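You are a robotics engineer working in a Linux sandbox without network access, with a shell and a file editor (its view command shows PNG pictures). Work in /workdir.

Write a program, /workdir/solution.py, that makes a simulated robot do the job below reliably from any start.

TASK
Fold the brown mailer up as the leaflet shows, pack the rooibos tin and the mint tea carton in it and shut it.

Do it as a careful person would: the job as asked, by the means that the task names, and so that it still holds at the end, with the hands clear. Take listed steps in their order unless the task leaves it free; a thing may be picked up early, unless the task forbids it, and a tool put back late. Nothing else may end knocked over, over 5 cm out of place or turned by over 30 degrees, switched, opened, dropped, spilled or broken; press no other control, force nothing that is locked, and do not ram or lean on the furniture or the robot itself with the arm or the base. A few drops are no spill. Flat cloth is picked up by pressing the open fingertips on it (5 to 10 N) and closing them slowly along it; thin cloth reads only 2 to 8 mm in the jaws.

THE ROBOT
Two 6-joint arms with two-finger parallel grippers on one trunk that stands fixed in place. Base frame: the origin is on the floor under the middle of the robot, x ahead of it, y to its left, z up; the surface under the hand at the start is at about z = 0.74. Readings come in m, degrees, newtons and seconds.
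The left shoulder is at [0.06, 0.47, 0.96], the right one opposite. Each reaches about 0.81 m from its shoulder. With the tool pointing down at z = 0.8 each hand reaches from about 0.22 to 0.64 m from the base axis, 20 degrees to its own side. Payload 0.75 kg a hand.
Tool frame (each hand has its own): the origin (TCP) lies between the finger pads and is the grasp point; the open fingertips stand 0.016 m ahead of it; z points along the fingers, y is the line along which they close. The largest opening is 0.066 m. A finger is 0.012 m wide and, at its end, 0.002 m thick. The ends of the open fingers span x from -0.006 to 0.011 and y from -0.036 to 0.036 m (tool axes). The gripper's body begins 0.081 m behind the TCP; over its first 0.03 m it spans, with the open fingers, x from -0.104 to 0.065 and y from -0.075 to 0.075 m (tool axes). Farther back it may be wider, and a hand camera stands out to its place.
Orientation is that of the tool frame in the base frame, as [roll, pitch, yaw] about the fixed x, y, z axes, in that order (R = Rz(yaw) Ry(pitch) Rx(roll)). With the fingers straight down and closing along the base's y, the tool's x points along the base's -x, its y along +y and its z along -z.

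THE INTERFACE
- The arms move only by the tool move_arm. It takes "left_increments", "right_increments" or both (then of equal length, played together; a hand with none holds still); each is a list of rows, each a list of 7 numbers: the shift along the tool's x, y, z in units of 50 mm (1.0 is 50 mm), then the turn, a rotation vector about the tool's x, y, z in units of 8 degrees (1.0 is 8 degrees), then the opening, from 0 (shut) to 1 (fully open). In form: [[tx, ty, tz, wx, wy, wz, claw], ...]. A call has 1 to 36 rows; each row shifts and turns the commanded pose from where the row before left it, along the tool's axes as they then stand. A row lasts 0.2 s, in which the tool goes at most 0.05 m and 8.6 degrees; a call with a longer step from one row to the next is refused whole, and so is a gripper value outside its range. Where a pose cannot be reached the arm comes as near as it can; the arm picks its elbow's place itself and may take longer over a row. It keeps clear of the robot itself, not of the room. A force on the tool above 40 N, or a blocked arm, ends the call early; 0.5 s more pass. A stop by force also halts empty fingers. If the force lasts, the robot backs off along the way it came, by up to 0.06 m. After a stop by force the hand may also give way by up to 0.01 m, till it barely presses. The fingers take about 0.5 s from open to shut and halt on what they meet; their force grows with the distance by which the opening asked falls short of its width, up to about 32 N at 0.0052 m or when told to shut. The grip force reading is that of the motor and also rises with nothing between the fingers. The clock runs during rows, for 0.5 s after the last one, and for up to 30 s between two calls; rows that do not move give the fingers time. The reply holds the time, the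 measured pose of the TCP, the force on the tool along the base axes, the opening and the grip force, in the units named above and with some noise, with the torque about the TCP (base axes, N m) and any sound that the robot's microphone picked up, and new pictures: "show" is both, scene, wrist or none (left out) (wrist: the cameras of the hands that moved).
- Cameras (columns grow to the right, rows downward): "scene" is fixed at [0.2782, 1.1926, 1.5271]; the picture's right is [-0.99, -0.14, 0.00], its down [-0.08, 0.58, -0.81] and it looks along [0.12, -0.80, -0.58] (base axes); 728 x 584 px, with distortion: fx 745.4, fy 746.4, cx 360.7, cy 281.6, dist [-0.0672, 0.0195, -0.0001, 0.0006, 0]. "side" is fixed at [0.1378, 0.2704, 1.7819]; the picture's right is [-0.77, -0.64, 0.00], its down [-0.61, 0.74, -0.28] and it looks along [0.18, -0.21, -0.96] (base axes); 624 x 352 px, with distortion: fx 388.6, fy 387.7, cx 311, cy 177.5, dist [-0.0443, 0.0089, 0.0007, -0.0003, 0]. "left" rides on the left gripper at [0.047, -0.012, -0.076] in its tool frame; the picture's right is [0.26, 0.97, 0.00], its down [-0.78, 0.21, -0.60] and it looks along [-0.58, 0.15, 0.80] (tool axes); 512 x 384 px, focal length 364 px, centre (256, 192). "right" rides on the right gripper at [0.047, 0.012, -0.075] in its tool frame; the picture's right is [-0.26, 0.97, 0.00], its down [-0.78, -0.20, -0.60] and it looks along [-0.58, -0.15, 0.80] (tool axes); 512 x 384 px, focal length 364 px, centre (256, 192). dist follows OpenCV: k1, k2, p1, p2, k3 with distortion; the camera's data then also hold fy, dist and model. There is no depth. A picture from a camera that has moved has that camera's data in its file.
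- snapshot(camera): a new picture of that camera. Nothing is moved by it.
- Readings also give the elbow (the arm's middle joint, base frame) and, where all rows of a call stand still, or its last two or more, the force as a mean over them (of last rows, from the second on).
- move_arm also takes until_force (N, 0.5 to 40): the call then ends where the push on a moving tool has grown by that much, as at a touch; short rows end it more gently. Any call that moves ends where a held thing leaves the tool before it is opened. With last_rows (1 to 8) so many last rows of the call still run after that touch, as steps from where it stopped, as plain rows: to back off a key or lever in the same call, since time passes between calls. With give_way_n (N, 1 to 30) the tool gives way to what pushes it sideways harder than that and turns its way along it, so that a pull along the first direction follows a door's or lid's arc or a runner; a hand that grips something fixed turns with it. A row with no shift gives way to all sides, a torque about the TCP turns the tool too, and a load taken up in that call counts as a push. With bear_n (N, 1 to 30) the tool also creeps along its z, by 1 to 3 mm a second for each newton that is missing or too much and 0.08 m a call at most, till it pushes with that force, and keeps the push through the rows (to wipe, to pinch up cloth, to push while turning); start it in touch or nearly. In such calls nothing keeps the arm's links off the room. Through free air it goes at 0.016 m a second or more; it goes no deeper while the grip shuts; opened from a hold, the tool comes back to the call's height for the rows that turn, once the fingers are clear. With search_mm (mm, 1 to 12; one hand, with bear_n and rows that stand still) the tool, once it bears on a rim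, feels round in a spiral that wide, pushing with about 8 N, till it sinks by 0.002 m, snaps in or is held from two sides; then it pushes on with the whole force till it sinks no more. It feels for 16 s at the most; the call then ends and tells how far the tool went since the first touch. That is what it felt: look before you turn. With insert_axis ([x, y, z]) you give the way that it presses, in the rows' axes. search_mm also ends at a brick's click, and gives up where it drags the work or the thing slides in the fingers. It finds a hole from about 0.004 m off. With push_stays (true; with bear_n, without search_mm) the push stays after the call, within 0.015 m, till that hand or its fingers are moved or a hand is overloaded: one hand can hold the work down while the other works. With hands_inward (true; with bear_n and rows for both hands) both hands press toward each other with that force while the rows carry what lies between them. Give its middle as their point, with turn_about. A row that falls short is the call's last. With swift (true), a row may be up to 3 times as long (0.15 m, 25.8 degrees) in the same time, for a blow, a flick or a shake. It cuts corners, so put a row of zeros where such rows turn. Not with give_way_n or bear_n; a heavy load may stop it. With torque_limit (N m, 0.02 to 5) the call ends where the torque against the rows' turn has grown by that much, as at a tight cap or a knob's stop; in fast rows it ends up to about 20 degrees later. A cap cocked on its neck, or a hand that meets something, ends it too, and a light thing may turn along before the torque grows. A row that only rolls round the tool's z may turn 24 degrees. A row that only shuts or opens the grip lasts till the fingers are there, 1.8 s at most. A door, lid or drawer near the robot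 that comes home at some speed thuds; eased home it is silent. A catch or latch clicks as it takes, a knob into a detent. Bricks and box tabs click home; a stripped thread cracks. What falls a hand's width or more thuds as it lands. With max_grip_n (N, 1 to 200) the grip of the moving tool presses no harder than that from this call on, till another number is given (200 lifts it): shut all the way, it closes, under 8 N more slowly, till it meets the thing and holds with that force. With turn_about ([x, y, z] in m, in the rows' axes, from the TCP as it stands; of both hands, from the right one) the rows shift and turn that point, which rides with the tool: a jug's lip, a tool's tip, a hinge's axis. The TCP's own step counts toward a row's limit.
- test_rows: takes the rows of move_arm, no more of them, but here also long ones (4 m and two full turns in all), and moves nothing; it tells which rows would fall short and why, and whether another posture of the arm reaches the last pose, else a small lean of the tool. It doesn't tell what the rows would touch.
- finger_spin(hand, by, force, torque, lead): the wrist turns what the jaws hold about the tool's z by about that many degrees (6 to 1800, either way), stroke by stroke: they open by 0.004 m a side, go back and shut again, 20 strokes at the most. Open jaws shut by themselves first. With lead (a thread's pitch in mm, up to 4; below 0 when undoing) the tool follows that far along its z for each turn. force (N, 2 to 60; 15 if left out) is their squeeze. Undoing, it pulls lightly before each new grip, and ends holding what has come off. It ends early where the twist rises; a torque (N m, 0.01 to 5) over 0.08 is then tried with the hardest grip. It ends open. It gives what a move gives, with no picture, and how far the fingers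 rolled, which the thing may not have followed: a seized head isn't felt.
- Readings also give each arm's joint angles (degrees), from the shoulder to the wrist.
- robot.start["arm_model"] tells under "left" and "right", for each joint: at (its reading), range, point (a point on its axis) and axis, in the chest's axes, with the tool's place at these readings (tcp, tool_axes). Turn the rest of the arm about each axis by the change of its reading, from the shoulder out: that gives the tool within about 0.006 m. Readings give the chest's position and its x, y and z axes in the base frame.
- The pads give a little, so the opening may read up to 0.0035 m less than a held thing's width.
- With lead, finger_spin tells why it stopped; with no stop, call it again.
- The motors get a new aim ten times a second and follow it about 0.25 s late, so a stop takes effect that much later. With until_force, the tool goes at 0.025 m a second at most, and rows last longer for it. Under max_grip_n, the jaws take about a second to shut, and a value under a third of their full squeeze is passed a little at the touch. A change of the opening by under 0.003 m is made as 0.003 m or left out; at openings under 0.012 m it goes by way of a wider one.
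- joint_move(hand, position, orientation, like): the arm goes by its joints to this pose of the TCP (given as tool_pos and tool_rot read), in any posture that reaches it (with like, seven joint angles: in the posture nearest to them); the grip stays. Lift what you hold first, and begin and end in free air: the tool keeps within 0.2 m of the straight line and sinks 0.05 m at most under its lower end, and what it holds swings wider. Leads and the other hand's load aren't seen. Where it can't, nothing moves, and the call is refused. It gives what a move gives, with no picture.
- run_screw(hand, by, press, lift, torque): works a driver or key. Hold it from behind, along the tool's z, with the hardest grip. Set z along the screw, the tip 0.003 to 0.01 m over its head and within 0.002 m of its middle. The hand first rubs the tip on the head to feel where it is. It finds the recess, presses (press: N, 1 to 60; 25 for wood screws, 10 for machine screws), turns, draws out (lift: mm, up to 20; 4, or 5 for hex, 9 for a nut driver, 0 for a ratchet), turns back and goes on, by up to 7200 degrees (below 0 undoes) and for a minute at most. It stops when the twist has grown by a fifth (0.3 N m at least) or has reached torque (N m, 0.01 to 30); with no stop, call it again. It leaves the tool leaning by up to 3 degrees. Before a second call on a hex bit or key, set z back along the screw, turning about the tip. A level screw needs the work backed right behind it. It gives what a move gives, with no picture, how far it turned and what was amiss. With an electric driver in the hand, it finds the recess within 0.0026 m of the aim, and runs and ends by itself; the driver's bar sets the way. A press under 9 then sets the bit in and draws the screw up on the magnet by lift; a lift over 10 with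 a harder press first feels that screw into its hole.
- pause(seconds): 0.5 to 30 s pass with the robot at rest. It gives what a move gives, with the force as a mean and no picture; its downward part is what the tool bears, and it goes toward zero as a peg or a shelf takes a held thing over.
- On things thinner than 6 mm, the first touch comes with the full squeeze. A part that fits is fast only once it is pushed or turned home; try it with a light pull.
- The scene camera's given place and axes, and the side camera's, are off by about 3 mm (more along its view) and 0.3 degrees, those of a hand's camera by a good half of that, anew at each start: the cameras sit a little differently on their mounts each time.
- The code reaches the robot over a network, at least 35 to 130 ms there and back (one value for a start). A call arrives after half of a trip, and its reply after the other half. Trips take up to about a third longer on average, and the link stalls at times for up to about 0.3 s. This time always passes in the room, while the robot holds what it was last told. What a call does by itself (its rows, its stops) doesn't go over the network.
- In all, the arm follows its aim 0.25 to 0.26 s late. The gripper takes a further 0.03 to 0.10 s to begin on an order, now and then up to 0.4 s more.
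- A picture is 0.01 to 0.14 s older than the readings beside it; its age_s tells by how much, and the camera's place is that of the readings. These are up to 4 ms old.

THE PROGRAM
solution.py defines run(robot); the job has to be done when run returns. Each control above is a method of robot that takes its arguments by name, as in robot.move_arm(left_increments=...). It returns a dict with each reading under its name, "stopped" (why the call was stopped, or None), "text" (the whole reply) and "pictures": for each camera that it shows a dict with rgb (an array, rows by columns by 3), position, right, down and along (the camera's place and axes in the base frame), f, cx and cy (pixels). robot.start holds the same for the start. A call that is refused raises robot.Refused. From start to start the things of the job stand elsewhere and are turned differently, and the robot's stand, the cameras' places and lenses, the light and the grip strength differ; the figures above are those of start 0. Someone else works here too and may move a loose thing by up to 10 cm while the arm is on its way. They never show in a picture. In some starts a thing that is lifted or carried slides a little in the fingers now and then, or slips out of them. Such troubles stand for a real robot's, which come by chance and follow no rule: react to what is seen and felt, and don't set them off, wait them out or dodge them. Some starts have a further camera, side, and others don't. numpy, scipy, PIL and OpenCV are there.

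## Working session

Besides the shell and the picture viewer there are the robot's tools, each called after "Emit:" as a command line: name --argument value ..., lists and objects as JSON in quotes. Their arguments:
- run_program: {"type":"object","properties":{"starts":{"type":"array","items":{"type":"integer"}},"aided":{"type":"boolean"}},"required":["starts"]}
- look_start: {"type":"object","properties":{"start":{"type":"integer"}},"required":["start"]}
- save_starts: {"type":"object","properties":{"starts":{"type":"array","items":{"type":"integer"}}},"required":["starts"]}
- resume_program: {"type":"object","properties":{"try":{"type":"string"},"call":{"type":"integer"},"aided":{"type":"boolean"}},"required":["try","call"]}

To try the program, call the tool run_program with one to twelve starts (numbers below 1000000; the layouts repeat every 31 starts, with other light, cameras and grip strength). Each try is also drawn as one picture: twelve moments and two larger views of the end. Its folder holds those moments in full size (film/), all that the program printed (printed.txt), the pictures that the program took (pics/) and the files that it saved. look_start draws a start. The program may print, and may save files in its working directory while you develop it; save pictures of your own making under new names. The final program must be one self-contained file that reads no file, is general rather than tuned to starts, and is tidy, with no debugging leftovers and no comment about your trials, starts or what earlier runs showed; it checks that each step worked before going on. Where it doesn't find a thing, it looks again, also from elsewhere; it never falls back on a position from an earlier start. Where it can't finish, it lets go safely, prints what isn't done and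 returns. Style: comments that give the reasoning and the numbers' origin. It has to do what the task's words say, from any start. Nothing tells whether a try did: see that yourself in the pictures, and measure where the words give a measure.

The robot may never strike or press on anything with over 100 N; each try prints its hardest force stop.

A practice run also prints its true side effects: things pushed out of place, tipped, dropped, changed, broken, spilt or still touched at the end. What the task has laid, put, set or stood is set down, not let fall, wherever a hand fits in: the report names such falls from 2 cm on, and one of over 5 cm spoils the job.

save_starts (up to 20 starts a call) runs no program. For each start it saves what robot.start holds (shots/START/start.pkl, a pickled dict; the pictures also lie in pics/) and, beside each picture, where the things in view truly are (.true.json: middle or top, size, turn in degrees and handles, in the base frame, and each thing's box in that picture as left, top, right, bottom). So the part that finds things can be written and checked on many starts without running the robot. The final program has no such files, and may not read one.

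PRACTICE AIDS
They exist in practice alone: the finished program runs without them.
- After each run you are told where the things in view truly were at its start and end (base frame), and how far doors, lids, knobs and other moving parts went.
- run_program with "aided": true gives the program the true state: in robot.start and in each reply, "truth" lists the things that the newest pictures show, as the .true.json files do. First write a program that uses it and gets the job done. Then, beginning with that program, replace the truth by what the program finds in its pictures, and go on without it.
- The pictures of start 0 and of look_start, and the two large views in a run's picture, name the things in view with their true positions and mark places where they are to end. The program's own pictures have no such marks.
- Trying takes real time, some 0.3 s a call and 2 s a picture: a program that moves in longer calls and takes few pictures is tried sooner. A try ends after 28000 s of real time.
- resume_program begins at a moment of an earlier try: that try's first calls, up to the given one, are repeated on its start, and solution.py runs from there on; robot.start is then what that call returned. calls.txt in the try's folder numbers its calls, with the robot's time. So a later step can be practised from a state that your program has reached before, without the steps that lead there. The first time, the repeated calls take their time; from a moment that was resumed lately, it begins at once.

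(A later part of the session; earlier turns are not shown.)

```bash
cd /workdir; cat src/6_fold.py
```

```text
# ---------------------------------------------------------------------------------------------------
# Folding the tray
#
# A crease springs back to about 0.6 of the angle that it was held at, so a wall has to be bent to nearly
# 150 degrees to stand upright. A crease is also stiff beside the mailer's weight (2.2 N m a radian for
# each metre of its length), so one hand holds the floor down while the other one folds.
# ---------------------------------------------------------------------------------------------------

# Where the mailer lies for each step. Flat, it just fits between the table's edge and the leaflet. The front
# wall and its ears need room for a hand between them and the robot, while the other hand still reaches the
# lid. The lid is shut with a hand behind the back wall, which has to be in reach.
FOR_BACK, FOR_FRONT, FOR_EARS, FOR_TRAY = on_table(0.31, 0), on_table(0.45, 0, -2), on_table(0.405, 0), on_table(0.37, 0)
WALL_STIFFNESS = 0.42  # N m a radian


def lid_angle(bot):
    """The lid's angle from upright."""
    return bot.world.angle('back') - 90 + bot.world.angle('lid')


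def on_floor(x, y, R):
    return at([x, y, THICK], R, TIP)


HOLD = on_floor(-0.012, 0.02, tilt(0, 0, 180))


def placed(bot, goal, slack):
    """Whether the mailer lies at the goal: within 6 mm ahead, 8 mm aside and 2.5 degrees, times the slack."""
    T = bot.world.mailer()
    return max(*abs(T - goal)[:2, 3] / [0.006, 0.008], gap(T, goal)[1] / 2.5) < slack


def way_to(hand, goal):
    """The motion that takes the mailer to the goal, and a little more, since the fingers creep on the card."""
    way = sided(hand.side, inv(hand.world.mailer()) @ goal)
    return between(np.eye(4), way, 1 + min(0.25, 0.02 / np.linalg.norm(way[:3, 3])))


def drag(bot, goal):
    """The hands press on the mailer with 9 N each. Slide it to the goal, against a friction of 0.4."""
    moves, plans = [(hand.plan().end, way_to(hand, goal)) for hand in bot.hands], []
    n = int(max(max(d / 0.01, a / 3) for d, a in (gap(T, way @ T) for T, way in moves))) + 1
    for hand, (T, way) in zip(bot.hands, moves):
        path = [between(np.eye(4), way, (k + 1) / n) @ T for k in range(n)]
        plans.append(hand.plan().line(*path, push=9 * (0.4 * unit((way @ T - T)[:3, 3]) - Z)).relax().by(z=0.03))
    bot.run(*plans)
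    bot.world.expect_mailer(goal, 0.005)


def sliding_grip(hand, goal):
    """Where the hand presses to slide the mailer to the goal.

    On the flat blank it tries places from the outer wall to the lid, since the blank may lie far aside or
    with a corner at the robot's plate. Once a wall is up it goes farther out, clear of the ears.
    """
    flat = hand.angle('back') < 10
    places = [(0, 0.13), (0.015, 0.2), (0.058, 0.125), (0.118, 0.105), (0.15, 0.07)] if flat else [(0, 0.2), (0.015, 0.2)]
    for x, y in places:
        T = on_floor(x, y, tilt(-90, 15 if flat else 8, -90))
        with suppress(Trouble):
            plan = hand.plan().swing(shifted(T, z=0.07), OPEN).line(T, way_to(hand, goal) @ T)
            if hand.bot.clearance([plan], alone=True) > 0.012:
                return T
    raise Trouble(f'the {hand.side} hand cannot get at the mailer')


def slide(bot, goal):
    """Press on both side flaps and slide the mailer until it lies at the goal."""
    for slack in (1, 1, 1, 1.2, 1.4, 1.6, 1.8):
        clear_table(bot)
        if placed(bot, goal, slack):
            return
        before = bot.world.mailer()
        bot.run(*(hand.plan().swing(shifted(sliding_grip(hand, goal), z=0.07), OPEN).stay(2) for hand in bot.hands))
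        bot.look()
        if gap(before, bot.world.mailer())[0] < 0.02:  # else it has been moved meanwhile
            bot.run(*(hand.plan().press(sliding_grip(hand, goal), 9) for hand in bot.hands))
            drag(bot, goal)
        bot.watch()
    raise Trouble('the mailer does not slide into place')


def come(hand, T, opening):
    """From the side to just over a place on the mailer's floor, passing over the walls."""
    return hand.plan().swing(shifted(T, y=0.1, z=0.1), opening).line(shifted(T, z=0.085), shifted(T, z=0.03))


def leave(hand):
    return hand.plan().relax().by(z=0.075).by(y=0.1, z=0.025).retire()


def hold(hand, T, force):
    """Press with both open fingertips. If only one bears, the torque shows it, and the hand is rolled level."""
    hand.plan().press(T, force).run()
    for _ in range(2):
        torque = hand.measured[:3, 0] @ hand.moment
        if abs(torque) < 0.4:
            break
        plan = hand.plan()
        plan.line(plan.end @ pose(TIP, turn(X, sign(hand.side) * torque / 0.8)) @ pose(-TIP)).stay(1).run()


def pry_pose(x, y, z, finger):
    """The outer finger's inner face at a point. The hand leans so that its other finger clears the card."""
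    return at([x, y, z], tilt(-90, 8, 90 - 90 * finger), pad(finger))


def pry(hand, x, y, finger, radius, top):
    """Lift the cut edge at (x, y) of a flap that lies flat, so that it stays up by some 15 mm.

    No finger fits under flat card. But a finger that is pushed against the edge with 7 N grips it by
    friction and takes it up along its arc. A finger that is 1 mm too high would ride over the edge, so the
    hand first feels for the table, and then slides in on it to feel for the edge.
    """
    plan = hand.plan().line(pry_pose(x, y + 0.006, 0.006, finger), opening=OPEN, push=NO_FORCE, step=0.006)
    plan.line(pry_pose(x, y + 0.006, 0, finger), push=-9 * Z, step=0.006).stay(1).run()
    z = min(apply(hand.now, pad(finger))[2], 0)
    plan = hand.plan().line(pry_pose(x, y + 0.006, z, finger), push=-5 * Z)
    plan.line(pry_pose(x, y - 0.004, z, finger), push=-5 * Z - 8 * Y, step=0.003).stay(2).run()
    T = pry_pose(x, apply(hand.now, pad(finger))[1] - 0.001, z, finger)
    plan = hand.plan().line(T, push=-Z - 7 * Y)
    for angle in (1, 4, *range(9, top + 1, 6)):
        c, s = cs(angle)
        plan.line(shifted(T, y=radius * (c - 1), z=radius * s), push=-7 * (c * Y + s * Z) + 1.5 * (c * Z - s * Y))
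    plan.stay(10).by(y=0.012, push=NO_FORCE).by(y=0.023).run()


def lid_grip(angle, opening, y=0.079, slant=25, pitch=0, height=0.084, off=0.0):
    """From the side, the lower finger behind the lid's corner just above the back wall.

    slant turns the hand in the lid's plane, and pitch turns it out of that plane, away from the table.
    """
    M = panel('lid', back=angle)
    up, out, normal = M[:3, :3].T
    (cg, sg), (cp, sp) = cs(slant), cs(pitch)
    R = frame(-cp * (cg * out + sg * up) - sp * normal, y=cp * normal - sp * out)
    return at(apply(M, [WALL + height, y, -THICK / 2 - off]), R, pad(-1, opening))


def check_grip(hand, least, most, what):
    if not least < hand.width < most:
        raise Trouble(f'the {hand.side} hand has not got hold of {what} (opening {hand.width * 1e3:.1f} mm)')


def grasp_lid(hand):
    """Take the standing lid by its faces. The lower finger keeps its place while the jaws close."""
    angle = hand.angle('back')
    T = lid_grip(angle, 0.04, off=0.012)
    plan = hand.plan().swing(backed(T, 0.08), 0.04).line(T, step=0.015)
    for opening in (0.03, 0.02, 0.012):
        plan.line(lid_grip(angle, opening, off=opening / 2 - 0.006), opening=opening)
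    plan.line(lid_grip(angle, THICK), opening=0).stay(2).run()
    check_grip(hand, 0.0008, 0.006, 'the lid')


# The finger's way under the lid as the back wall rises: angle, opening, y, slant, pitch, height.
UNDER_LID = np.array([(0, 0.066, 0.102, 0, 35, 0.086), (15, 0.066, 0.087, 15, 33, 0.084),
                      (30, 0.05, 0.08, 22, 24, 0.084), (45, 0.03, 0.079, 25, 14, 0.084),
                      (60, 0.016, 0.079, 25, 6, 0.084), (80, 0.014, 0.079, 25, 0, 0.084)])


def lift_wing(hand):
    """Pry up a wing of the flat lid: it opens a way under the lid's corner."""
    T = on_floor(0.165, 0.03, tilt(-60, 20, 90))
    hand.bot.run(hand.plan().swing(pry_pose(0.186, WING_EDGE + 0.005, 0.03, 1), OPEN),
                 hand.other.plan().swing(shifted(T, z=0.05), 0))
    hand.other.plan().press(T, 20).run()
    pry(hand, 0.186, WING_EDGE, 1, WING_EDGE - WING, 52)
    hand.bot.run(hand.plan().by(-0.04, 0.04, 0.05), hand.other.plan().relax().by(-0.02, 0.02, 0.06))


def lift_back(hand):
    """Go under the lid's corner, raise the back wall with it, and shut the jaws on it."""
    way = lambda angle: [np.interp(angle, UNDER_LID[:, 0], column) for column in UNDER_LID.T]
    first = max(hand.angle('back') - 8, 0)
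    if first:
        T = lid_grip(*way(first))
        plan = hand.plan().swing(shifted(T, y=0.07, z=0.04), OPEN).line(shifted(T, y=0.06, z=0.01)).line(T, step=0.008)
    else:
        T = lid_grip(0, OPEN, 0.165, 0, 35, 0.095, -0.008)
        plan = hand.plan().swing(shifted(T, -0.02, 0.03, 0.08), OPEN).line(T, step=0.015)
        plan.line(lid_grip(0, OPEN, 0.125, 0, 35, 0.09, -0.005), lid_grip(0, OPEN, 0.102, 0, 35, 0.086, -0.005), step=0.008)
    for angle in np.arange(first + 3, 82, 3):
        push = panel('back', back=angle)[:3, 2] * np.interp(angle, [0, 20, 40, 80], [0, 1.8, 1.8, 3.5])
        plan.line(lid_grip(*way(angle)), opening=way(angle)[1], push=push, step=0.008)
    plan.line(lid_grip(84, 0.014), push=back_force(84) * X).line(lid_grip(84, THICK), opening=0).stay(2).run()
    check_grip(hand, 0.0008, 0.006, 'the lid')


def back_force(angle):
    """The force on the lid that bends the back wall. Past upright, a push down the wall is added that
    makes the whole force vertical, so that the mailer needs no other hold and does not slide."""
    c, s = cs(angle)
    across = WALL_STIFFNESS * np.radians(0.45 * angle) / 0.084
    return across * np.array([-s, 0, c]) - min(12, across * s / max(-c, 1e-3)) * np.array([c, 0, s])


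def back_wall(hand):
    bot, holder = hand.bot, hand.other
    slide(bot, FOR_BACK)
    if hand.angle('back') < 12 and hand.angle('wing') < 18:
        lift_wing(hand)
        bot.watch({hand.hinge('wing'): 28})
        if hand.angle('wing') < 18:
            raise Trouble('the wing has not come up')
    T = on_floor(-0.01, 0, tilt(0, 0, 180))
    come(holder, T, OPEN).press(T, 17).run()
    if hand.angle('back') < 60:
        lift_back(hand)
    else:
        grasp_lid(hand)
    grip = lambda a: lid_grip(a, THICK, slant=np.interp(a, [110, 146], [25, 28]),
                              pitch=np.interp(a, [110, 130, 146], [0, -8, -18]))
    hand.plan().line(grip(86), push=back_force(86)).run()
    holder.plan().relax().by(z=0.03).by(-0.01, 0.22, 0.05).retire().run()
    plan = hand.plan()
    for angle in (*range(90, 131, 5), 134, 138, 142, 145, 147):
        plan.line(grip(angle), push=back_force(angle))
    plan.stay(90)  # the crease yields for some 15 s
    for angle in range(140, 89, -10):
        plan.line(grip(angle), push=back_force(angle) * max(0.3, (angle - 88) / 58))
    plan.relax().stay(2, 0.04).back(0.08).run()


def shelf(angle):
    """The lower open finger under the front wall, 48 mm from its crease."""
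    R = turn(X, -np.interp(angle, [40, 100], [0, 20])) @ tilt(0, np.interp(angle, [20, 100], [54, 50]), 90)
    return at(apply(panel('front', front=angle), [-WALL - 0.048, 0.07, -THICK / 2]), R, pad(-np.sign(R[0, 1])))


def before_front(hand, angle):
    T = shifted(shelf(angle), x=-0.026)
    return hand.plan().swing(shifted(T, 0.01, 0.03, 0.06), OPEN).line(T)


def push_front(hand, angles, wait):
    """Push the front wall over through the angles, wait, let it spring back and take the hand away."""
    def force(angle):
        c, s = cs(angle)
        across = WALL_STIFFNESS * np.radians(max(0.45 * angle, 15)) / 0.048
        return across * (np.array([s, 0, c]) + np.interp(angle, [70, 125], [0, 0.35]) * np.array([c, 0, -s]))

    plan, holding, rest = hand.plan(), hand.other.plan(), 0.6 * angles[-1]
    for angle in angles:
        plan.line(shelf(angle), push=force(angle))
        # Past upright the push itself bears down on the mailer, and the hold can ease off.
        holding.line(holding.end, push=-np.interp(angle, [115, 135], [20, 13]) * Z)
        holding.stay(len(plan.steps) - len(holding.steps))
    plan.stay(wait)
    for share in (0.8, 0.6, 0.4, 0.2, 0, -0.2):
        angle = rest + share * (angles[-1] - rest)
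        plan.line(shelf(angle), push=force(angle) * max(share, 0))
    hand.bot.run(plan.by(x=-0.015, z=0.02).by(y=0.04, z=0.06), holding)
    leave(hand.other).run()


def lift_front(hand):
    """The front wall is too stiff to pry. So the other hand tips the whole mailer back by its lid, which
    lifts the front edge by 25 mm, and sets that edge down on a finger."""
    bot, holder = hand.bot, hand.other
    slide(bot, FOR_FRONT)
    before_front(hand, 6).run()
    grasp_lid(holder)
    holder.plan().line(*(lid_grip(a, THICK) for a in np.linspace(hand.angle('back'), 63, 6)[1:])).stay(1).run()
    hand.plan().line(shelf(6), step=0.008).run()
    holder.plan().line(*(lid_grip(a, THICK) for a in (66, 69, 72, 76, 80))).stay(2, 0.04).back(0.09).retire().run()
    T = on_floor(-0.008, 0.042, tilt(0, 4, 180))
    come(holder, T, OPEN).press(T, 20).run()
    push_front(hand, range(14, 79, 8), 5)


def front_wall(hand):
    bot, holder = hand.bot, hand.other
    slide(bot, FOR_FRONT)
    # The hold is as far back as it can be, since the wall comes over to within 10 mm of the middle.
    T, first = on_floor(0.0355, 0.042, tilt(0, 18.5, 180)), max(hand.angle('front') - 16, 8)
    come(holder, T, OPEN).press(T, 20).run()
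    before_front(hand, first).line(shelf(first), step=0.008).run()
    push_front(hand, [*np.arange(first, 125, 8), 130, 135, 139, 143], 90)


def pinch(plan, place, inside):
    """Squeeze a flap flat against its wall for 3 s, which leaves it at about 98 degrees, and let go.

    place(inside, opening) is the pose with the pushing finger so far inside the wall (both in mm).
    """
    for t in np.linspace(1, 0, 8)[1:]:
        plan.line(place(inside * t, 50 * t), opening=0.05 * t)
    plan.stay(15).run()
    return plan.hand.plan().line(place(36, 60), opening=0.06, step=0.002)


# The way of the finger that sweeps an ear in, and the hand's slope: out from the ear's crease, inside the
# wall, height (mm), degrees. It starts low and far out; else the wall tips and the ear jams on the side flap.
EAR_SWEEP = [(43, -3, 15, 40), (41, 13, 16, 40), (32, 27, 19, 37), (18, 37, 28, 30), (2, 40, 36, 24), (-14, 38, 37, 23)]


def fold_ear(hand, wall):
    """One finger sweeps the ear round while the other passes behind the wall; then they pinch both."""
    def place(out, inside, z, slope, opening=50):
        lean = z / np.tan(np.radians(np.interp(out, [18, 41], [89, hand.angle(wall)])))
        x = WALL + (lean - inside + opening / 2) / 1e3
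        return at([x if wall == 'back' else -x, EAR + out / 1e3, z / 1e3],
                  tilt(-90, 90 - (slope if wall == 'back' else 40), -90), TIP)

    # Overbending the wall has bent the ear back; the finger comes in 22 degrees behind it.
    c, s = cs(min(hand.angle(wall + ' ear'), -10) - 22)
    entry, (out, inside, z, slope) = place(48 * c, 48 * s, 15, 40), EAR_SWEEP[-1]
    plan = hand.plan().swing(shifted(entry, y=0.051, z=0.035), 0.05).line(shifted(entry, y=0.031, z=0.005), entry, step=0.015)
    plan.line(*(place(*p) for p in EAR_SWEEP), step=0.006)
    plan = pinch(plan, lambda inside, opening: place(out, inside, z, slope, opening), inside)
    plan.line(place(10, 36, z, slope, 60), place(70, 36, z + 10, slope + 8, 60), step=0.015).run()


def ears(hand):
    slide(hand.bot, FOR_EARS)
    come(hand.other, HOLD, OPEN).run()
    hold(hand.other, HOLD, 24)
    for wall in ('front', 'back'):
        if hand.angle(wall + ' ear') < 80:
            fold_ear(hand, wall)
    hand.bot.run(hand.plan().retire(), leave(hand.other))


# Shut fingertips under the side flap's free edge: angle of the outer wall, and of the inner wall to it.
UNDER_SIDE = np.array([(0, 20, -100), (15, 33, -100), (30, 43, -105)])
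# Then they push it up and over: the same two angles, distance from the free edge (mm), the hand's lean.
RAISE_SIDE = np.array([(30, 43, 20, 52), (48, 47, 28, 60), (68, 47, 37, 70), (88, 47, 45, 78), (91, 70, 48, 80)])
# The fingers' sides press the ridge down on the ears' edges, which bends the upper of its two creases; left
# to itself, the lower one would take all the bend. Place (mm) and force (N), each inward and down.
RIDGE = [(83, 71.5, 3, 6), (82, 71, 6, 10), (80, 70, 7, 13)]
# The open jaws come over the side. While the outer finger stands the outer wall up, the inner one keeps the
# inner wall just above the ears, which it would drag along; then it rolls that wall in. Rows hold the inner
# finger's y and z (mm), the hand's lean, pitch and yaw, and the opening (mm).
CAGE = np.array([(134, 98, 28, 14, 22, 66), (90, 92, 26, 16, 15, 66), (72, 77, 27, 19, 5, 58), (52, 75, 22, 25, 0, 56),
                 (56, 61, 17, 31, 0, 49), (57, 47, 15, 35, 0, 46), (69, 37, 10, 38, 0, 32)])
# After a roll that has not caught, the inner wall lies level, and the jaws come in lower.
CAGE_AGAIN = np.vstack([(112, 77, 26, 15, 16, 66), (86, 74, 27, 16, 12, 62), CAGE[2:]])
# The angles of the outer wall, its top and the inner wall: as they spring back after the ridge has been
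# creased, as they do after a roll that has not caught, and with the tabs in their slots.
STOOD, ROLLED, CAUGHT = (53, 42, 19), (55, 45, 65), (90, 78, 101)


def under_side(outer, bend, yaw):
    c, s = cs(max(outer + bend, 65))
    edge = apply(panel('inner', outer=outer, top=bend / 3, inner=bend * 2 / 3), [-0.005, INNER_EDGE, 0])
    R = turn(X, -45) @ tilt(0, 0, yaw)
    return at(edge + 0.0052 * np.array([0, s, -c]) - 0.017 * np.array([0, c, s]), R, TIP)


def raise_side(outer, bend, distance, lean):
    R, (c, s) = tilt(-90, lean, -90), cs(max(outer + bend, 110 - lean))
    edge = apply(panel('inner', outer=outer, top=bend / 4, inner=bend * 3 / 4), [-0.01, INNER_EDGE, 0])
    normal = np.array([0, s, -c])
    off = THICK / 2 + TIP_HALF_WIDTH * abs(normal @ R[:, 0])
    return at(edge - distance / 1e3 * np.array([0, c, s]) + off * normal, R, TIP)


def cage(y, z, lean, pitch, yaw, opening):
    R = turn(X, -lean) @ tilt(0, pitch, 180 + yaw)
    return at([0.03, y / 1e3, z / 1e3], R, pad(1, opening / 1e3))


def side_angles(hand, *angles):
    return dict(zip(map(hand.hinge, ('outer', 'top', 'inner')), angles))


def side_lift(hand):
    """The height of the side flap's free edge."""
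    return apply(hand.world.panels()[hand.hinge('inner')], [0, sign(hand.side) * INNER_EDGE, 0])[2] - TABLE


def stand_side(hand):
    """Pry the side flap up, stand the outer wall against the ears and crease the ridge over them."""
    for _ in range(3):
        if side_lift(hand) > 0.012:
            break
        hand.plan().swing(pry_pose(-0.012, INNER_EDGE + 0.005, 0.03, -1), OPEN).run()
        pry(hand, -0.012, INNER_EDGE, -1, INNER_EDGE - TOP, 57)
        hand.bot.look(side_angles(hand, 0, 2, 14), cameras=[hand.side])
    if side_lift(hand) < 0.012:
        raise Trouble('the side flap has not come up')
    T = under_side(*UNDER_SIDE[0])
    plan = hand.plan().swing(shifted(T, y=0.04, z=0.05), 0)
    plan.line(shifted(T, y=0.025, z=0.004), shifted(T, y=0.008), T, step=0.008)
    plan.line(*(under_side(*blend(UNDER_SIDE, t)) for t in quarters(0, 2)), step=0.008)
    for t in quarters(0, 4):
        plan.line(raise_side(*blend(RAISE_SIDE, t)), opening=0.062 if t > 1 else 0, step=0.008)
    for y, z, inward, down in RIDGE:
        plan.line(at([-0.01, y / 1e3, z / 1e3], tilt(-90, 80, -90), TIP + TIP_HALF_WIDTH * X),
                  push=-inward * Y - down * Z).stay(6)
    plan.stay(15).relax().by(y=0.01, z=0.02, step=0.012).by(y=0.04, z=0.015, step=0.012).by(y=0.045, step=0.012)
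    plan.retire().stay(2).run()
    hand.bot.look(side_angles(hand, *STOOD), cameras=[hand.side, 'scene'])
    if hand.angle('outer') < 35 or hand.angle('top') < 25:
        raise Trouble('the outer wall has not stayed up')


def follow_cage(plan, way):
    for t in quarters(0, len(way) - 1):
        key = blend(way, t)
        plan.line(cage(*key), opening=key[-1] / 1e3, step=0.008)
    return plan


def roll_side(hand):
    """Roll the inner wall down inside the ears and click its two tabs into the floor's slots."""
    way = CAGE if hand.angle('top') + hand.angle('inner') < 90 else CAGE_AGAIN
    T = cage(*way[0])
    plan = follow_cage(hand.plan().swing(shifted(T, y=0.03, z=0.01), OPEN).line(T, step=0.01), way)
    clicks = plan.line(cage(76, 35, 2, 38, 0, 30)).stay(6, 0).run()
    # Rolling the pinch shears the three layers (9 mm). The tabs mostly stand on the floor and keep them from
    # closing; a roll outward lifts the inner wall and frees them. The jaws may have shut higher than planned.
    height = max(apply(hand.now, TIP)[2] * 1e3 - 1, 33)
    shut = lambda lean: cage(90, height, lean, 38, 0, 9)
    for lean in range(3, 14, 2):
        clicks += hand.plan().line(shut(lean)).stay(2).run()
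        if hand.width < 0.0125:
            break
    clicks += hand.plan().line(shut(3), spin=3).line(shut(3), push=-7 * Z).run()
    if hand.width < 0.0125 and height < 50:
        # The holder makes room. A roll inward drives the inner wall down, and each of its tabs clicks.
        hand.other.plan().relax().by(y=0.005, z=0.02).by(y=0.025, z=0.06).by(y=0.09, z=0.03).run()
        for lean in range(-3, -22, -3):
            clicks += hand.plan().line(shut(lean)).stay(2).run()
            if clicks >= 2:
                break
        hand.plan().line(shut(lean - 9), spin=3).stay(2).run()
    if clicks:
        hand.plan().relax().stay(4, 0.035).back(0.06).by(y=0.06, z=0.035).run()
    else:  # the side will spring open, and would hook a hand that went straight out
        plan = hand.plan().relax().line(cage(76, 35, 2, 38, 0, 30), opening=0.03, spin=3)
        follow_cage(plan, CAGE_AGAIN[::-1]).by(y=0.04, z=0.02).run()
        raise Trouble('the tabs have not clicked')


def square_tray(bot):
    """Take a tray that has strayed by its front wall and draw it back. The lid must still be straight."""
    for slack in (1.2, 1.5, 2):
        if placed(bot, FOR_TRAY, slack):
            return
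        hand = bot.nearer
        T = at([-WALL - 0.042 * cs(hand.angle('front'))[0], 0.025, 0.042], tilt(0, 0, -90), TIP)
        way_in = shifted(T, y=0.12, z=0.09), shifted(T, z=0.08), shifted(T, z=0.03)
        hand.plan().swing(way_in[0], 0.04).line(*way_in[1:]).line(T, step=0.01).stay(5, 0).run()
        check_grip(hand, 0.0008, 0.006, 'the front wall')
        bot.world.expect_mailer(FOR_TRAY, 0.005)
        hand.plan().line(shifted(T, z=0.002), step=0.01, spin=3).line(T).stay(2).stay(3, 0.03).line(*way_in[::-1]).run()
        bot.watch()


def side_wall(hand):
    bot = hand.bot
    if max(abs(h.angle('outer')) for h in bot.hands) < 15:
        slide(bot, FOR_TRAY)
    else:
        clear_table(bot)
        square_tray(bot)
    T = on_floor(-0.005, 0.042, tilt(-90, 14, 180))
    come(hand.other, T, 0).press(T, 20).run()
    if hand.angle('outer') < 35 or hand.angle('top') < 25:
        stand_side(hand)
    roll_side(hand)


def side_caught(hand):
    """Only the tabs can keep the side rolled up once the hands are off it. From then on it is rigid."""
    caught = hand.angle('outer') > 82 and hand.angle('top') + hand.angle('inner') > 160
    if caught:
        rigid = {**side_angles(hand, *CAUGHT), hand.hinge('front ear'): 90, hand.hinge('back ear'): 90}
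        if hand.other.hinge('outer') in hand.bot.locked:
            rigid.update(front=90, back=90)
        hand.world.expect(rigid, 0.5)
        hand.bot.locked.update(rigid)
    return caught
```

```bash
cd /workdir; cat src/7_pack.py src/8_job.py
```

```text
# ---------------------------------------------------------------------------------------------------
# Moving the tin and the carton
# ---------------------------------------------------------------------------------------------------

# The jaws across a thing's width, their ends 5 mm over its underside. The lean keeps the camera off the lid.
GRASP = at([0, 0, 0.005], tilt(0, 12, 180), TIP)
# From here the hand's camera has the whole thing in view.
INSPECT = shifted(GRASP, x=0.03, z=0.09)
HALF_TURN = pose([0, 0, 0], turn(Z, 180))
# Each thing goes on its own side of the tray, with room for a finger between them and for the tuck in front.
PACKED = pose([0.004, 0.032, THICK])
# The way down into the tray and out again, under the lid's lean and over the walls, and a view into it.
INTO_TRAY = [at([x, y, z], tilt(0, lean, 180), TIP) for x, y, z, lean in
             ((-0.03, 0.14, 0.12, 28), (-0.025, 0, 0.085, 28), (-0.015, 0, 0.045, 19))]
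LOOK_IN = at([-0.02, 0.01, 0.16], tilt(0, 28, 180), TIP)
# Where a hand goes to look for a thing that no camera has seen (base frame).
LOOKOUTS = [pose([x, y, TABLE + 0.17], tilt(0, 0, yaw)) for x, y, yaw in
            ((0.3, 0.3, 0), (0.42, 0.3, 160), (0.33, 0.42, 0), (0.42, 0.42, 140), (0.36, 0.3, 90), (0.36, 0.3, -90))]
# The hand's turn and the shift that draw a thing away from the robot's plate, or into the arm's reach.
FROM_PLATE, FROM_AFAR = (tilt(180, 15, 0), 0.045 * X), (tilt(0, 27, 90), -0.07 * X)
# The parts of the table that the mailer or a low part of a hand passes over: x from, x to, greatest |y|.
WORK_AREA = [(0.17, 0.61, 0.17), (0.22, 0.555, 0.255), (0.32, 0.49, 0.29), (0.32, 0.41, 0.37)]


class Thing:
    """The tin or the carton, the hand that moves it, and where it was last seen (base frame)."""

    def __init__(self, name, bot):
        self.name, self.bot, self.width = name, bot, GOODS[name][1]
        self.pose = self.hand = None
        self.in_tray = self.packed = False

    def sight(self, views, floor=TABLE):
        """The best fit in these views, or None. A hand's camera is nearer and counts for more."""
        fits = [(overlap + 0.2 * (view.name in SIDES), T) for view in views
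                for overlap, T in [self.bot.world.find_goods(view, self.name, floor)] if overlap > 0.45]
        return max(fits, key=lambda fit: fit[0])[1] if fits else None

    def follow(self, views):
        """Note it if the fixed camera has a clear view of the thing somewhere else."""
        overlap, T = (0, None) if self.in_tray or self.pose is None else self.bot.world.find_goods(views[-1], self.name)
        if overlap > 0.7 and gap(T, self.pose)[0] > 0.02:
            self.pose = T

    def seek(self):
        bot = self.bot
        for T in [None] + LOOKOUTS:
            for hand in bot.hands if T is not None else ():
                with suppress(Trouble):
                    hand.plan().swing(hand.from_base(sided(hand.side, T)), OPEN).stay(2).run()
            self.pose = self.sight(bot.snap([*bot.fixed_cameras, *SIDES]))
            if self.pose is not None:
                return
        raise Unfinished(f'the {self.name} is nowhere to be seen')

    def approach(self, T):
        return self.hand.plan().swing(shifted(T @ INSPECT, z=0.02), OPEN).line(T @ INSPECT)

    def handle(self, T):
        """The thing's pose as its hand sees it, turned end for end if that is the easier way to take it."""
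        hand, ways = self.hand, []
        for way in (hand.from_base(T), hand.from_base(T) @ HALF_TURN):
            try:
                plan = self.approach(way).line(way @ GRASP)
            except Trouble:
                continue
            room = min(self.room_to_plate(way), self.bot.room_to_card(hand, plan.q, OPEN, standing=True), 0.03)
            clear = self.bot.world.clear[cells(apply(hand.to_base(way @ GRASP), hand_points(hand.side, OPEN)))].mean()
            ways.append((room + 0.03 * clear + 1e-4 * hand.chain.room(plan.q), way))
        if not ways:
            raise Trouble(f'the {self.name} is out of reach')
        return max(ways, key=lambda way: way[0])[1]

    def room_to_plate(self, T):
        return distance_to_plate(apply(self.hand.to_base(T @ GRASP), hand_points(self.hand.side, OPEN)))

    def draw_out(self, R, shift):
        """Slide a thing that the jaws cannot get at, with a fingertip on it."""
        hand = self.hand
        T = at(self.pose[:3, 3] + GOODS_HEIGHT * Z, R, TIP)
        plan = hand.plan().swing(hand.from_base(shifted(T, *shift[:2], 0.09)), 0).line(hand.from_base(shifted(T, z=0.07)))
        plan.press(hand.from_base(T), 6).line(hand.from_base(shifted(T, *shift)), step=0.008).relax().by(z=0.07).run()
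        self.pose = shifted(self.pose, *shift)

    def locate(self):
        """Bring the hand over the thing and look, until the thing is where the hand expects it.

        Returns its pose as the hand sees it. Once the tray is folded, a thing that was lost may lie in it.
        """
        hand, bot = self.hand, self.bot
        nearest = lambda T: min((hand.from_base(self.pose) @ half for half in (np.eye(4), HALF_TURN)),
                                key=lambda way: gap(way, T)[1])
        for _ in range(6):
            if self.in_tray or (self.pose is None and bot.locked):
                look_in(hand.plan().swing(INTO_TRAY[0], OPEN))
                if self.in_tray:
                    return nearest(PACKED)
            if self.pose is None:
                self.seek()
            try:
                T = self.handle(self.pose)
            except Trouble:
                self.draw_out(*(FROM_AFAR if self.pose[0, 3] > 0.4 else FROM_PLATE))
                continue
            if bot.room_to_card(hand, hand.plan().swing(T @ GRASP).q, OPEN, standing=True) < 0.003:
                self.draw_out(tilt(0, 12, 180), 0.06 * np.sign(self.pose[1, 3] - bot.world.mailer()[1, 3]) * Y)
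                continue
            self.approach(T).stay(2).run()
            self.pose = self.sight(bot.snap([hand.side]))
            if self.pose is not None and gap(nearest(T), T)[0] < 0.015 and gap(nearest(T), T)[1] < 20:
                if self.room_to_plate(nearest(T)) > 0.01:
                    return nearest(T)
                self.draw_out(*FROM_PLATE)
        raise Trouble(f'the {self.name} is not seen clearly')

    def take(self):
        """Grip the thing with 15 N, which does not dent the carton. Returns the pose that it was taken at."""
        hand, T = self.hand, self.locate() @ GRASP
        plan = hand.plan().line(INTO_TRAY[1], opening=self.width + 0.012) if self.in_tray else hand.plan()
        plan.line(shifted(T, z=0.03), step=0.015).stay(1).run()
        expected, self.pose = self.pose, self.sight(self.bot.snap([hand.side]))
        if self.pose is None or gap(self.pose, expected)[0] > 0.02:
            raise Trouble(f'the {self.name} is no longer under the hand')
        plan = hand.plan().line(T, step=0.008).stay(1)
        if self.in_tray and self.bot.room_to_card(hand, plan.q, plan.opening, standing=True) < -0.004:
            raise Trouble(f'the jaws do not fit round the {self.name}')
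        plan.run()
        hand.plan().stay(7, 0).run(max_grip_n=15)
        check_grip(hand, self.width - 0.005, self.width + 0.003, 'the ' + self.name)
        return T

    def carry(self, plan):
        self.pose = None
        plan.run(carrying=True)
        check_grip(self.hand, self.width - 0.005, self.width + 0.003, 'the ' + self.name)

    def set_down(self, T):
        hand = self.hand
        self.carry(hand.plan().line(shifted(T, z=0.012), step=0.012).line(T, push=-3 * Z, step=0.004))
        hand.plan().relax().stay(4, self.width + 0.007).run(max_grip_n=200)
        self.pose = hand.to_base(T @ inv(GRASP))
        hand.plan().line(shifted(T, z=0.03)).run()

    def move(self, route, goal):
        """Take the thing along the route to the goal. If that fails with it in the hand, it is put back."""
        hand, origin = self.hand, self.take()
        try:
            way = route(hand.plan(), origin)
            self.carry(way)
            self.set_down(goal)
        except Trouble:
            if hand.width > self.width - 0.005 and hand.opening == 0:
                plan = hand.plan().relax()
                if self.pose is None:
                    reached = np.argmin([np.linalg.norm(q - hand.reading) for q, _, _ in way.steps])
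                    for step in way.steps[reached::-1]:
                        plan.add(*step)
                plan.run()
                self.set_down(origin)
            raise


def footprint(T, margin):
    """The map's cells under a thing, and those within the margin of it."""
    local = apply(inv(T), np.dstack([MAP, np.full(MAP.shape[:2], TABLE)]))
    return (abs(local[..., :2]) < np.max(list(GOODS.values()), 0) / 2 + margin).all(2)


def needed_area(bot):
    """The work area, and the blank's way to it while it is flat."""
    area = np.zeros(MAP.shape[:2], np.uint8)
    for first, last, half_width in WORK_AREA:
        area[(MAP[..., 0] > first) & (MAP[..., 0] < last) & (abs(MAP[..., 1]) < half_width)] = 1
    if bot.world.angle('back') < 10:
        for t in np.linspace(0, 1, 20):
            paint_blank(area, between(bot.world.mailer(), FOR_BACK, t), 1.04)
    return area > 0


def in_the_way(thing):
    return thing.pose is None or (needed_area(thing.bot) & footprint(thing.pose, 0.003)).any()


def clear_table(bot):
    for thing in bot.things:
        if in_the_way(thing):
            park(thing)
            bot.watch()


def park(thing):
    """Put a thing that lies in the way on a bare part of the table that is not needed: near where it is,
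    and if possible within 0.5 m of the shoulder, where the hand can take it at any turn."""
    bot, hand = thing.bot, thing.hand
    thing.locate()
    if in_the_way(thing):
        free = (bot.world.bare | footprint(thing.pose, 0.025)) & ~needed_area(bot)
        free = cv2.erode(np.uint8(free), np.ones((21, 13), np.uint8)) > 0  # 105 x 65 mm
        places = MAP[free][::3]
        way, reach = (np.linalg.norm(places - p[:2], axis=1) for p in (thing.pose[:, 3], hand.chain.points[0]))
        for x, y in places[np.argsort(way + 5 * np.maximum(reach - 0.5, 0))]:
            try:
                goal = thing.handle(on_table(x, y)) @ GRASP
            except Trouble:
                continue
            if thing.room_to_plate(goal @ inv(GRASP)) > 0.02:
                break
        else:
            raise Trouble(f'there is no room to put the {thing.name} aside')
        thing.move(lambda plan, T: plan.line(shifted(T, z=0.035)).swing(shifted(goal, z=0.035)), goal)
        hand.plan().line(goal @ inv(GRASP) @ INSPECT).run()


def look_in(plan):
    """End a plan with a look into the tray. Note what lies in it, and what of that lies in its place.

    A thing has to keep to its own half, and 8 mm from the walls that a wing or the tuck flap slides down.
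    """
    hand = plan.hand
    plan.line(LOOK_IN).stay(2).run()
    views = hand.bot.snap([hand.side])
    for thing in hand.bot.things:
        T = thing.sight(views, TABLE + THICK)
        if T is not None and (abs(hand.from_base(T)[:2, 3]) < [WALL, OUTER]).all():
            x, y, _ = apply(thing.hand.from_base(T), goods_corners(thing.name)).T
            thing.pose, thing.in_tray, thing.packed = T, True, x.min() > -0.05 and -0.004 < y.min() < y.max() < 0.073
        elif thing.in_tray:
            thing.pose, thing.in_tray, thing.packed = None, False, False
    hand.plan().line(INTO_TRAY[0]).run()


def pack(thing):
    hand, T = thing.hand, PACKED @ GRASP

    def route(plan, origin):
        plan.line(shifted(origin, z=0.01))
        if not thing.in_tray:
            plan.line(shifted(origin, z=0.035)).swing(shifted(T, -0.04, 0.23, 0.095))
            plan.line(shifted(T, -0.035, 0.1, 0.092), shifted(T, -0.012, 0, 0.092), shifted(T, -0.003, 0, 0.06))
        return plan

    square_tray(thing.bot)
    if thing.in_tray:
        look_in(hand.plan().swing(INTO_TRAY[0], OPEN))
    if not thing.packed:
        thing.move(route, T)
        thing.in_tray = True
        look_in(hand.plan().line(shifted(T, -0.012, 0, 0.09)))


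# ---------------------------------------------------------------------------------------------------
# Closing
# ---------------------------------------------------------------------------------------------------

def hold_tray(hand):
    """Hold the tray down with a fingertip on each of the two things in it."""
    hand.plan().swing(INTO_TRAY[0], OPEN).line(*INTO_TRAY[1:]).run()
    hold(hand, at([-0.014, 0, THICK + GOODS_HEIGHT], tilt(0, 12, 180), TIP), 16)


def leave_tray(hand):
    return hand.plan().relax().line(*INTO_TRAY[::-1]).retire()


def crease_tuck(hand):
    """Take the tuck flap by its faces, from the side, and turn it over to 110 degrees."""
    def grip(angle):
        M = panel('tuck', back=90, lid=lid_angle(hand.bot), tuck=angle)
        return at(apply(M, [TUCK + 0.032, 0.058, 0]), frame(-Y - 0.2 * M[:3, 0], x=M[:3, 0]), TIP)

    first = hand.angle('tuck')
    hold_tray(hand.other)
    hand.plan().swing(backed(grip(first), 0.075), 0.05).line(grip(first), step=0.015).stay(4, 0).run()
    check_grip(hand, 0.0008, 0.006, 'the tuck flap')
    plan = hand.plan().line(*map(grip, np.linspace(first, 110, 15)[1:])).stay(12)
    plan.line(*map(grip, (100, 90, 80, 70, 62))).stay(3, 0.03).back(0.125).run()
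    leave_tray(hand.other).run()


# The way of the finger that sweeps a wing in: out from the wing's crease and inside the lid (mm).
WING_SWEEP = [(75, -26), (43, -24), (44, 0), (42, 19), (33, 31), (18, 39), (2, 41), (-16, 38)]


def fold_wing(hand):
    """Like an ear, at the height where the wing is widest."""
    def place(out, inside, opening=50):
        x = WALL - 0.048 * cs(lid_angle(hand.bot))[1] + (opening / 2 - inside) / 1e3
        return at([x, WING + out / 1e3, 0.113], tilt(-90, 78, -90), TIP)

    way, (out, inside) = [place(*p) for p in WING_SWEEP], WING_SWEEP[-1]
    hold_tray(hand.other)
    plan = hand.plan().swing(shifted(way[0], y=0.015, z=0.01), 0.05).line(way[1], step=0.015).line(*way[2:], step=0.006)
    plan = pinch(plan, lambda inside, opening: place(out, inside, opening), inside)
    plan.line(place(10, 36, 60), shifted(place(75, 36, 60), z=0.01), step=0.015).run()
    leave_tray(hand.other).run()


def lean_lid(hand):
    """Crease the lid's hinge by pressing straight down on the tuck's crease; that needs no hold."""
    def place(angle, above=0.0):
        M = panel('tuck', back=90, lid=angle, tuck=hand.angle('tuck') + 4)
        return at(apply(M, [TUCK + 0.006, 0, -THICK / 2 - 0.002]) + above * Z, tilt(0, 16, 180), TIP)

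    first = lid_angle(hand.bot)
    plan = hand.plan().swing(shifted(place(first, 0.025), y=0.16), OPEN).line(place(first, 0.014))
    plan.line(*map(place, np.linspace(first, 40, 8)), push=-3.5 * Z, step=0.008)
    plan.line(*map(place, np.linspace(40, 71, 7)), push=-3 * Z, step=0.008).stay(20)
    for angle, force in ((60, 2), (50, 1), (41, 0)):
        plan.line(place(angle), push=-force * Z, step=0.012)
    plan.line(place(38, 0.02), step=0.012).by(y=0.16, z=0.01).run()


# An open finger behind the back wall, which takes the push that curls the tuck under.
BACKSTOP = at([0.064, 0, 0.038], turn(X, -40) @ tilt(0, -15, 0), TIP)
# Angles of the lid and the tuck that bring the tuck's edge down just inside the front wall.
CLOSING = np.array([(42, 62), (43, 80), (45, 96), (49, 108), (54, 113), (61, 113), (68, 111)], float)


def corner_grip(lid, tuck):
    """The jaws astride the tuck's crease, a finger 30 mm down the tuck and one 20 mm down the lid: pose,
    opening, and the force that holds both creases (0.17 N m at 115 degrees, 0.24 N m at 70)."""
    on_lid, on_tuck = (panel(name, back=90, lid=lid, tuck=tuck) for name in ('lid', 'tuck'))
    p, q = apply(on_tuck, [TUCK + 0.03, 0, -THICK / 2]), apply(on_lid, [TUCK - 0.02, 0, -THICK / 2])
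    curl, length = max(0.17 * (tuck - 60) / 55 / 0.03, 0), TUCK - LID
    lower = (np.clip(0.24 * (lid - 35) / 35, 0, 0.26) - curl * (0.03 + length * cs(tuck)[0])) / (length - 0.02)
    R = frame(np.cross(Y, q - p), x=Y) @ turn(Y, -np.interp(lid + tuck, [104, 150], [15, 5]))
    return at((p + q) / 2 + 0.008 * Y, R, TIP), np.linalg.norm(p - q), curl * on_tuck[:3, 2] + lower * on_lid[:3, 2]


def lid_press(angle, lean):
    return at(apply(panel('lid', back=90, lid=angle), [TUCK - 0.02, 0, -THICK / 2]), tilt(0, lean, -90), pad(1, 0.05))


def curl_tuck(hand):
    """Curl the tuck under and steer it in behind the front wall."""
    bot, backer, way = hand.bot, hand.other, CLOSING.copy()
    way[0] = lid_angle(bot), hand.angle('tuck')
    T, opening, _ = corner_grip(*way[0])
    bot.run(hand.plan().swing(shifted(T, y=0.14, z=0.04), opening).line(shifted(T, z=0.04), shifted(T, z=0.012)),
            backer.plan().swing(shifted(BACKSTOP, 0.025, 0.12, 0.03), OPEN))
    bot.run(hand.plan().line(T, step=0.008),
            backer.plan().line(shifted(BACKSTOP, 0.012, 0.01), BACKSTOP, step=0.01))
    correction = np.zeros(3)
    for i in range(len(way) - 1):
        plan, backing = hand.plan(), backer.plan()
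        for t in quarters(i, i + 1):
            T, opening, force = corner_grip(*blend(way, t))
            plan.line(shifted(T, *correction), opening=opening, push=0.7 * force)
            backing.line(BACKSTOP, push=-np.clip(0.7 * force[0], 1, 4) * X)
        bot.run(plan.stay(1), backing)
        # The arm is soft and the creases' force is known only roughly, so what it lags by is added.
        correction = np.clip(correction + 0.7 * (apply(T, TIP) - apply(hand.now, TIP)) * [1, 0, 1], -0.02, 0.02)
    bot.run(hand.plan().line(lid_press(71, 35), lid_press(74, 20), opening=0.05, push=-3 * Z, step=0.006),
            backer.plan().relax())


def shut_lid(hand):
    """Press the lid home. It stays down by more than 70 degrees only if the tuck is in already."""
    bot, backer = hand.bot, hand.other
    curl = lid_angle(bot) < 70
    if curl:
        curl_tuck(hand)
    else:
        hand.plan().swing(shifted(lid_press(74, 20), z=0.05), 0.05).line(lid_press(74, 20)).run()
    plan = hand.plan()
    for angle, lean, force in ((78, 15, 4), (82, 10, 5), (86, 8, 6), (90, 8, 7), (92, 8, 10)):
        plan.line(lid_press(angle, lean), push=-force * Z, step=0.006)
    plan.stay(15).relax().by(z=0.05, step=0.01).run()
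    if curl:
        backer.plan().line(shifted(BACKSTOP, 0.012, 0.01), shifted(BACKSTOP, 0.025, 0.12, 0.03)).run()


# ---------------------------------------------------------------------------------------------------
# The job
# ---------------------------------------------------------------------------------------------------

# Poses that turn every joint a good way while the camera stays on the blank: place, azimuth, lean, yaw.
SURVEY = [pose(p, tilt(*turns)) for p, *turns in (
    ((-0.04, 0.16, 0.2), 0, 0, -20), ((0.02, 0.17, 0.13), 180, 20, -10), ((-0.04, 0.14, 0.09), 0, 0, 10),
    ((0.02, 0.2, 0.1), -90, 20, -20), ((-0.01, 0.21, 0.13), 0, 0, -75), ((0.08, 0.18, 0.13), 0, 0, -125))]


def survey(bot):
    """Find the blank, and calibrate the cameras and the arms on it. Then find the tin and the carton."""
    world = bot.world
    views = [bot.view(name, picture) for name, picture in bot.robot.start['pictures'].items()]
    fixed = [view for view in views if view.name not in SIDES]
    for view in views:
        if view.name in SIDES:
            world.fit_mount(view)
    world.find_blank(fixed)
    world.look(fixed)
    middle, fitted = on_table(0.33, np.clip(world.mailer()[1, 3], -0.04, 0.04)), []
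    for i, T in enumerate(SURVEY):
        bot.run(*(hand.plan().swing(hand.from_base(middle @ sided(hand.side, T)), OPEN).stay(2) for hand in bot.hands))
        if i in (0, len(SURVEY) - 1):
            fixed = bot.snap(bot.fixed_cameras)
            views += fixed
            if not world.look(fixed):  # the arms may have hidden it, or it has been moved
                world.find_blank(fixed)
                world.look(fixed)
        for view in bot.snap(SIDES):
            views.append(view)
            fitted += [view.name] * world.look([view])
    if min(map(fitted.count, SIDES)) < 3:
        raise Trouble('the blank is not seen clearly')
    world.map_table(views)
    for thing in bot.things:
        thing.pose = thing.sight([view for view in views if view.name not in SIDES])
        if thing.pose is None:
            thing.seek()
    for thing, hand in zip(sorted(bot.things, key=lambda thing: -thing.pose[1, 3]), bot.hands):
        thing.hand = hand


def stages(bot):
    """The leaflet's steps: what is to be done, whether it is, how to do it, and the angles to expect after."""
    world, (left, right) = bot.world, bot.hands
    over = lambda angle, *hinges: lambda: min(map(world.angle, hinges)) > angle
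    pair = lambda name: [f'{side} {name}' for side in SIDES]
    yield 'find the mailer', lambda: bot.things[0].hand is not None, lambda: survey(bot)
    yield 'raise the back wall', over(78, 'back'), lambda: back_wall(left), {
        'back': 86, 'left wing': 3, **dict.fromkeys(pair('back ear'), -15)}
    yield 'lift the front wall', over(20, 'front'), lambda: lift_front(left), {'front': 42, 'back': 82}
    yield 'raise the front wall', over(85, 'front'), lambda: front_wall(left), {
        'front': 86, **dict.fromkeys(pair('front ear'), -10)}
    for hand in bot.hands:
        both = [hand.hinge('front ear'), hand.hinge('back ear')]
        yield f'fold the {hand.side} ears in', over(80, *both), lambda: ears(hand), dict.fromkeys(both, 98)
    for hand in (right, left):
        yield (f'roll the {hand.side} wall in', lambda: side_caught(hand), lambda: side_wall(hand),
               *(side_angles(hand, *angles) for angles in (CAUGHT, ROLLED, STOOD)))
    for thing in bot.things * 3:  # in rounds, since packing one thing or squaring the tray may shift the other
        yield f'pack the {thing.name}', lambda: thing.packed and placed(bot, FOR_TRAY, 1.5), lambda: pack(thing)
    yield 'fold the tuck flap', over(45, 'tuck'), lambda: crease_tuck(left), {'tuck': 61}
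    for hand in bot.hands:
        wing = hand.hinge('wing')
        yield f'fold the {wing} in', over(82, wing), lambda: fold_wing(hand), {wing: 98}
    yield 'crease the lid', over(32, 'lid'), lambda: lean_lid(bot.nearer), {'lid': 42, 'tuck': 61}
    yield ('shut the lid', lambda: lid_angle(bot) > 88 and world.angle('tuck') > 72, lambda: shut_lid(bot.nearer.other),
           {'lid': 90, 'tuck': 90}, {'lid': 50, 'tuck': 65})


def attempt(bot, step, outcomes):
    """Do a step and look at what came of it. After any trouble the hands are first taken out."""
    for act in (step, bot.withdraw, bot.withdraw, bot.withdraw):
        try:
            act()
            return bot.watch(*outcomes)
        except Trouble as trouble:
            print('trouble:', trouble)
    raise Unfinished('the hands do not get clear, or the mailer is not seen')


def run(robot):
    bot = Bot(robot)
    for what, done, step, *outcomes in stages(bot):
        try:
            for _ in range(5):
                if not done():
                    attempt(bot, step, outcomes)
            if not done():
                raise Unfinished('it has not held after five tries')
        except (Trouble, Unfinished) as reason:
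            print(f'not done, with all that follows it: {what} ({reason})')
            with suppress(Trouble, Unfinished):
                bot.withdraw()
            return
    print('done: the mailer is folded, packed and shut')
```

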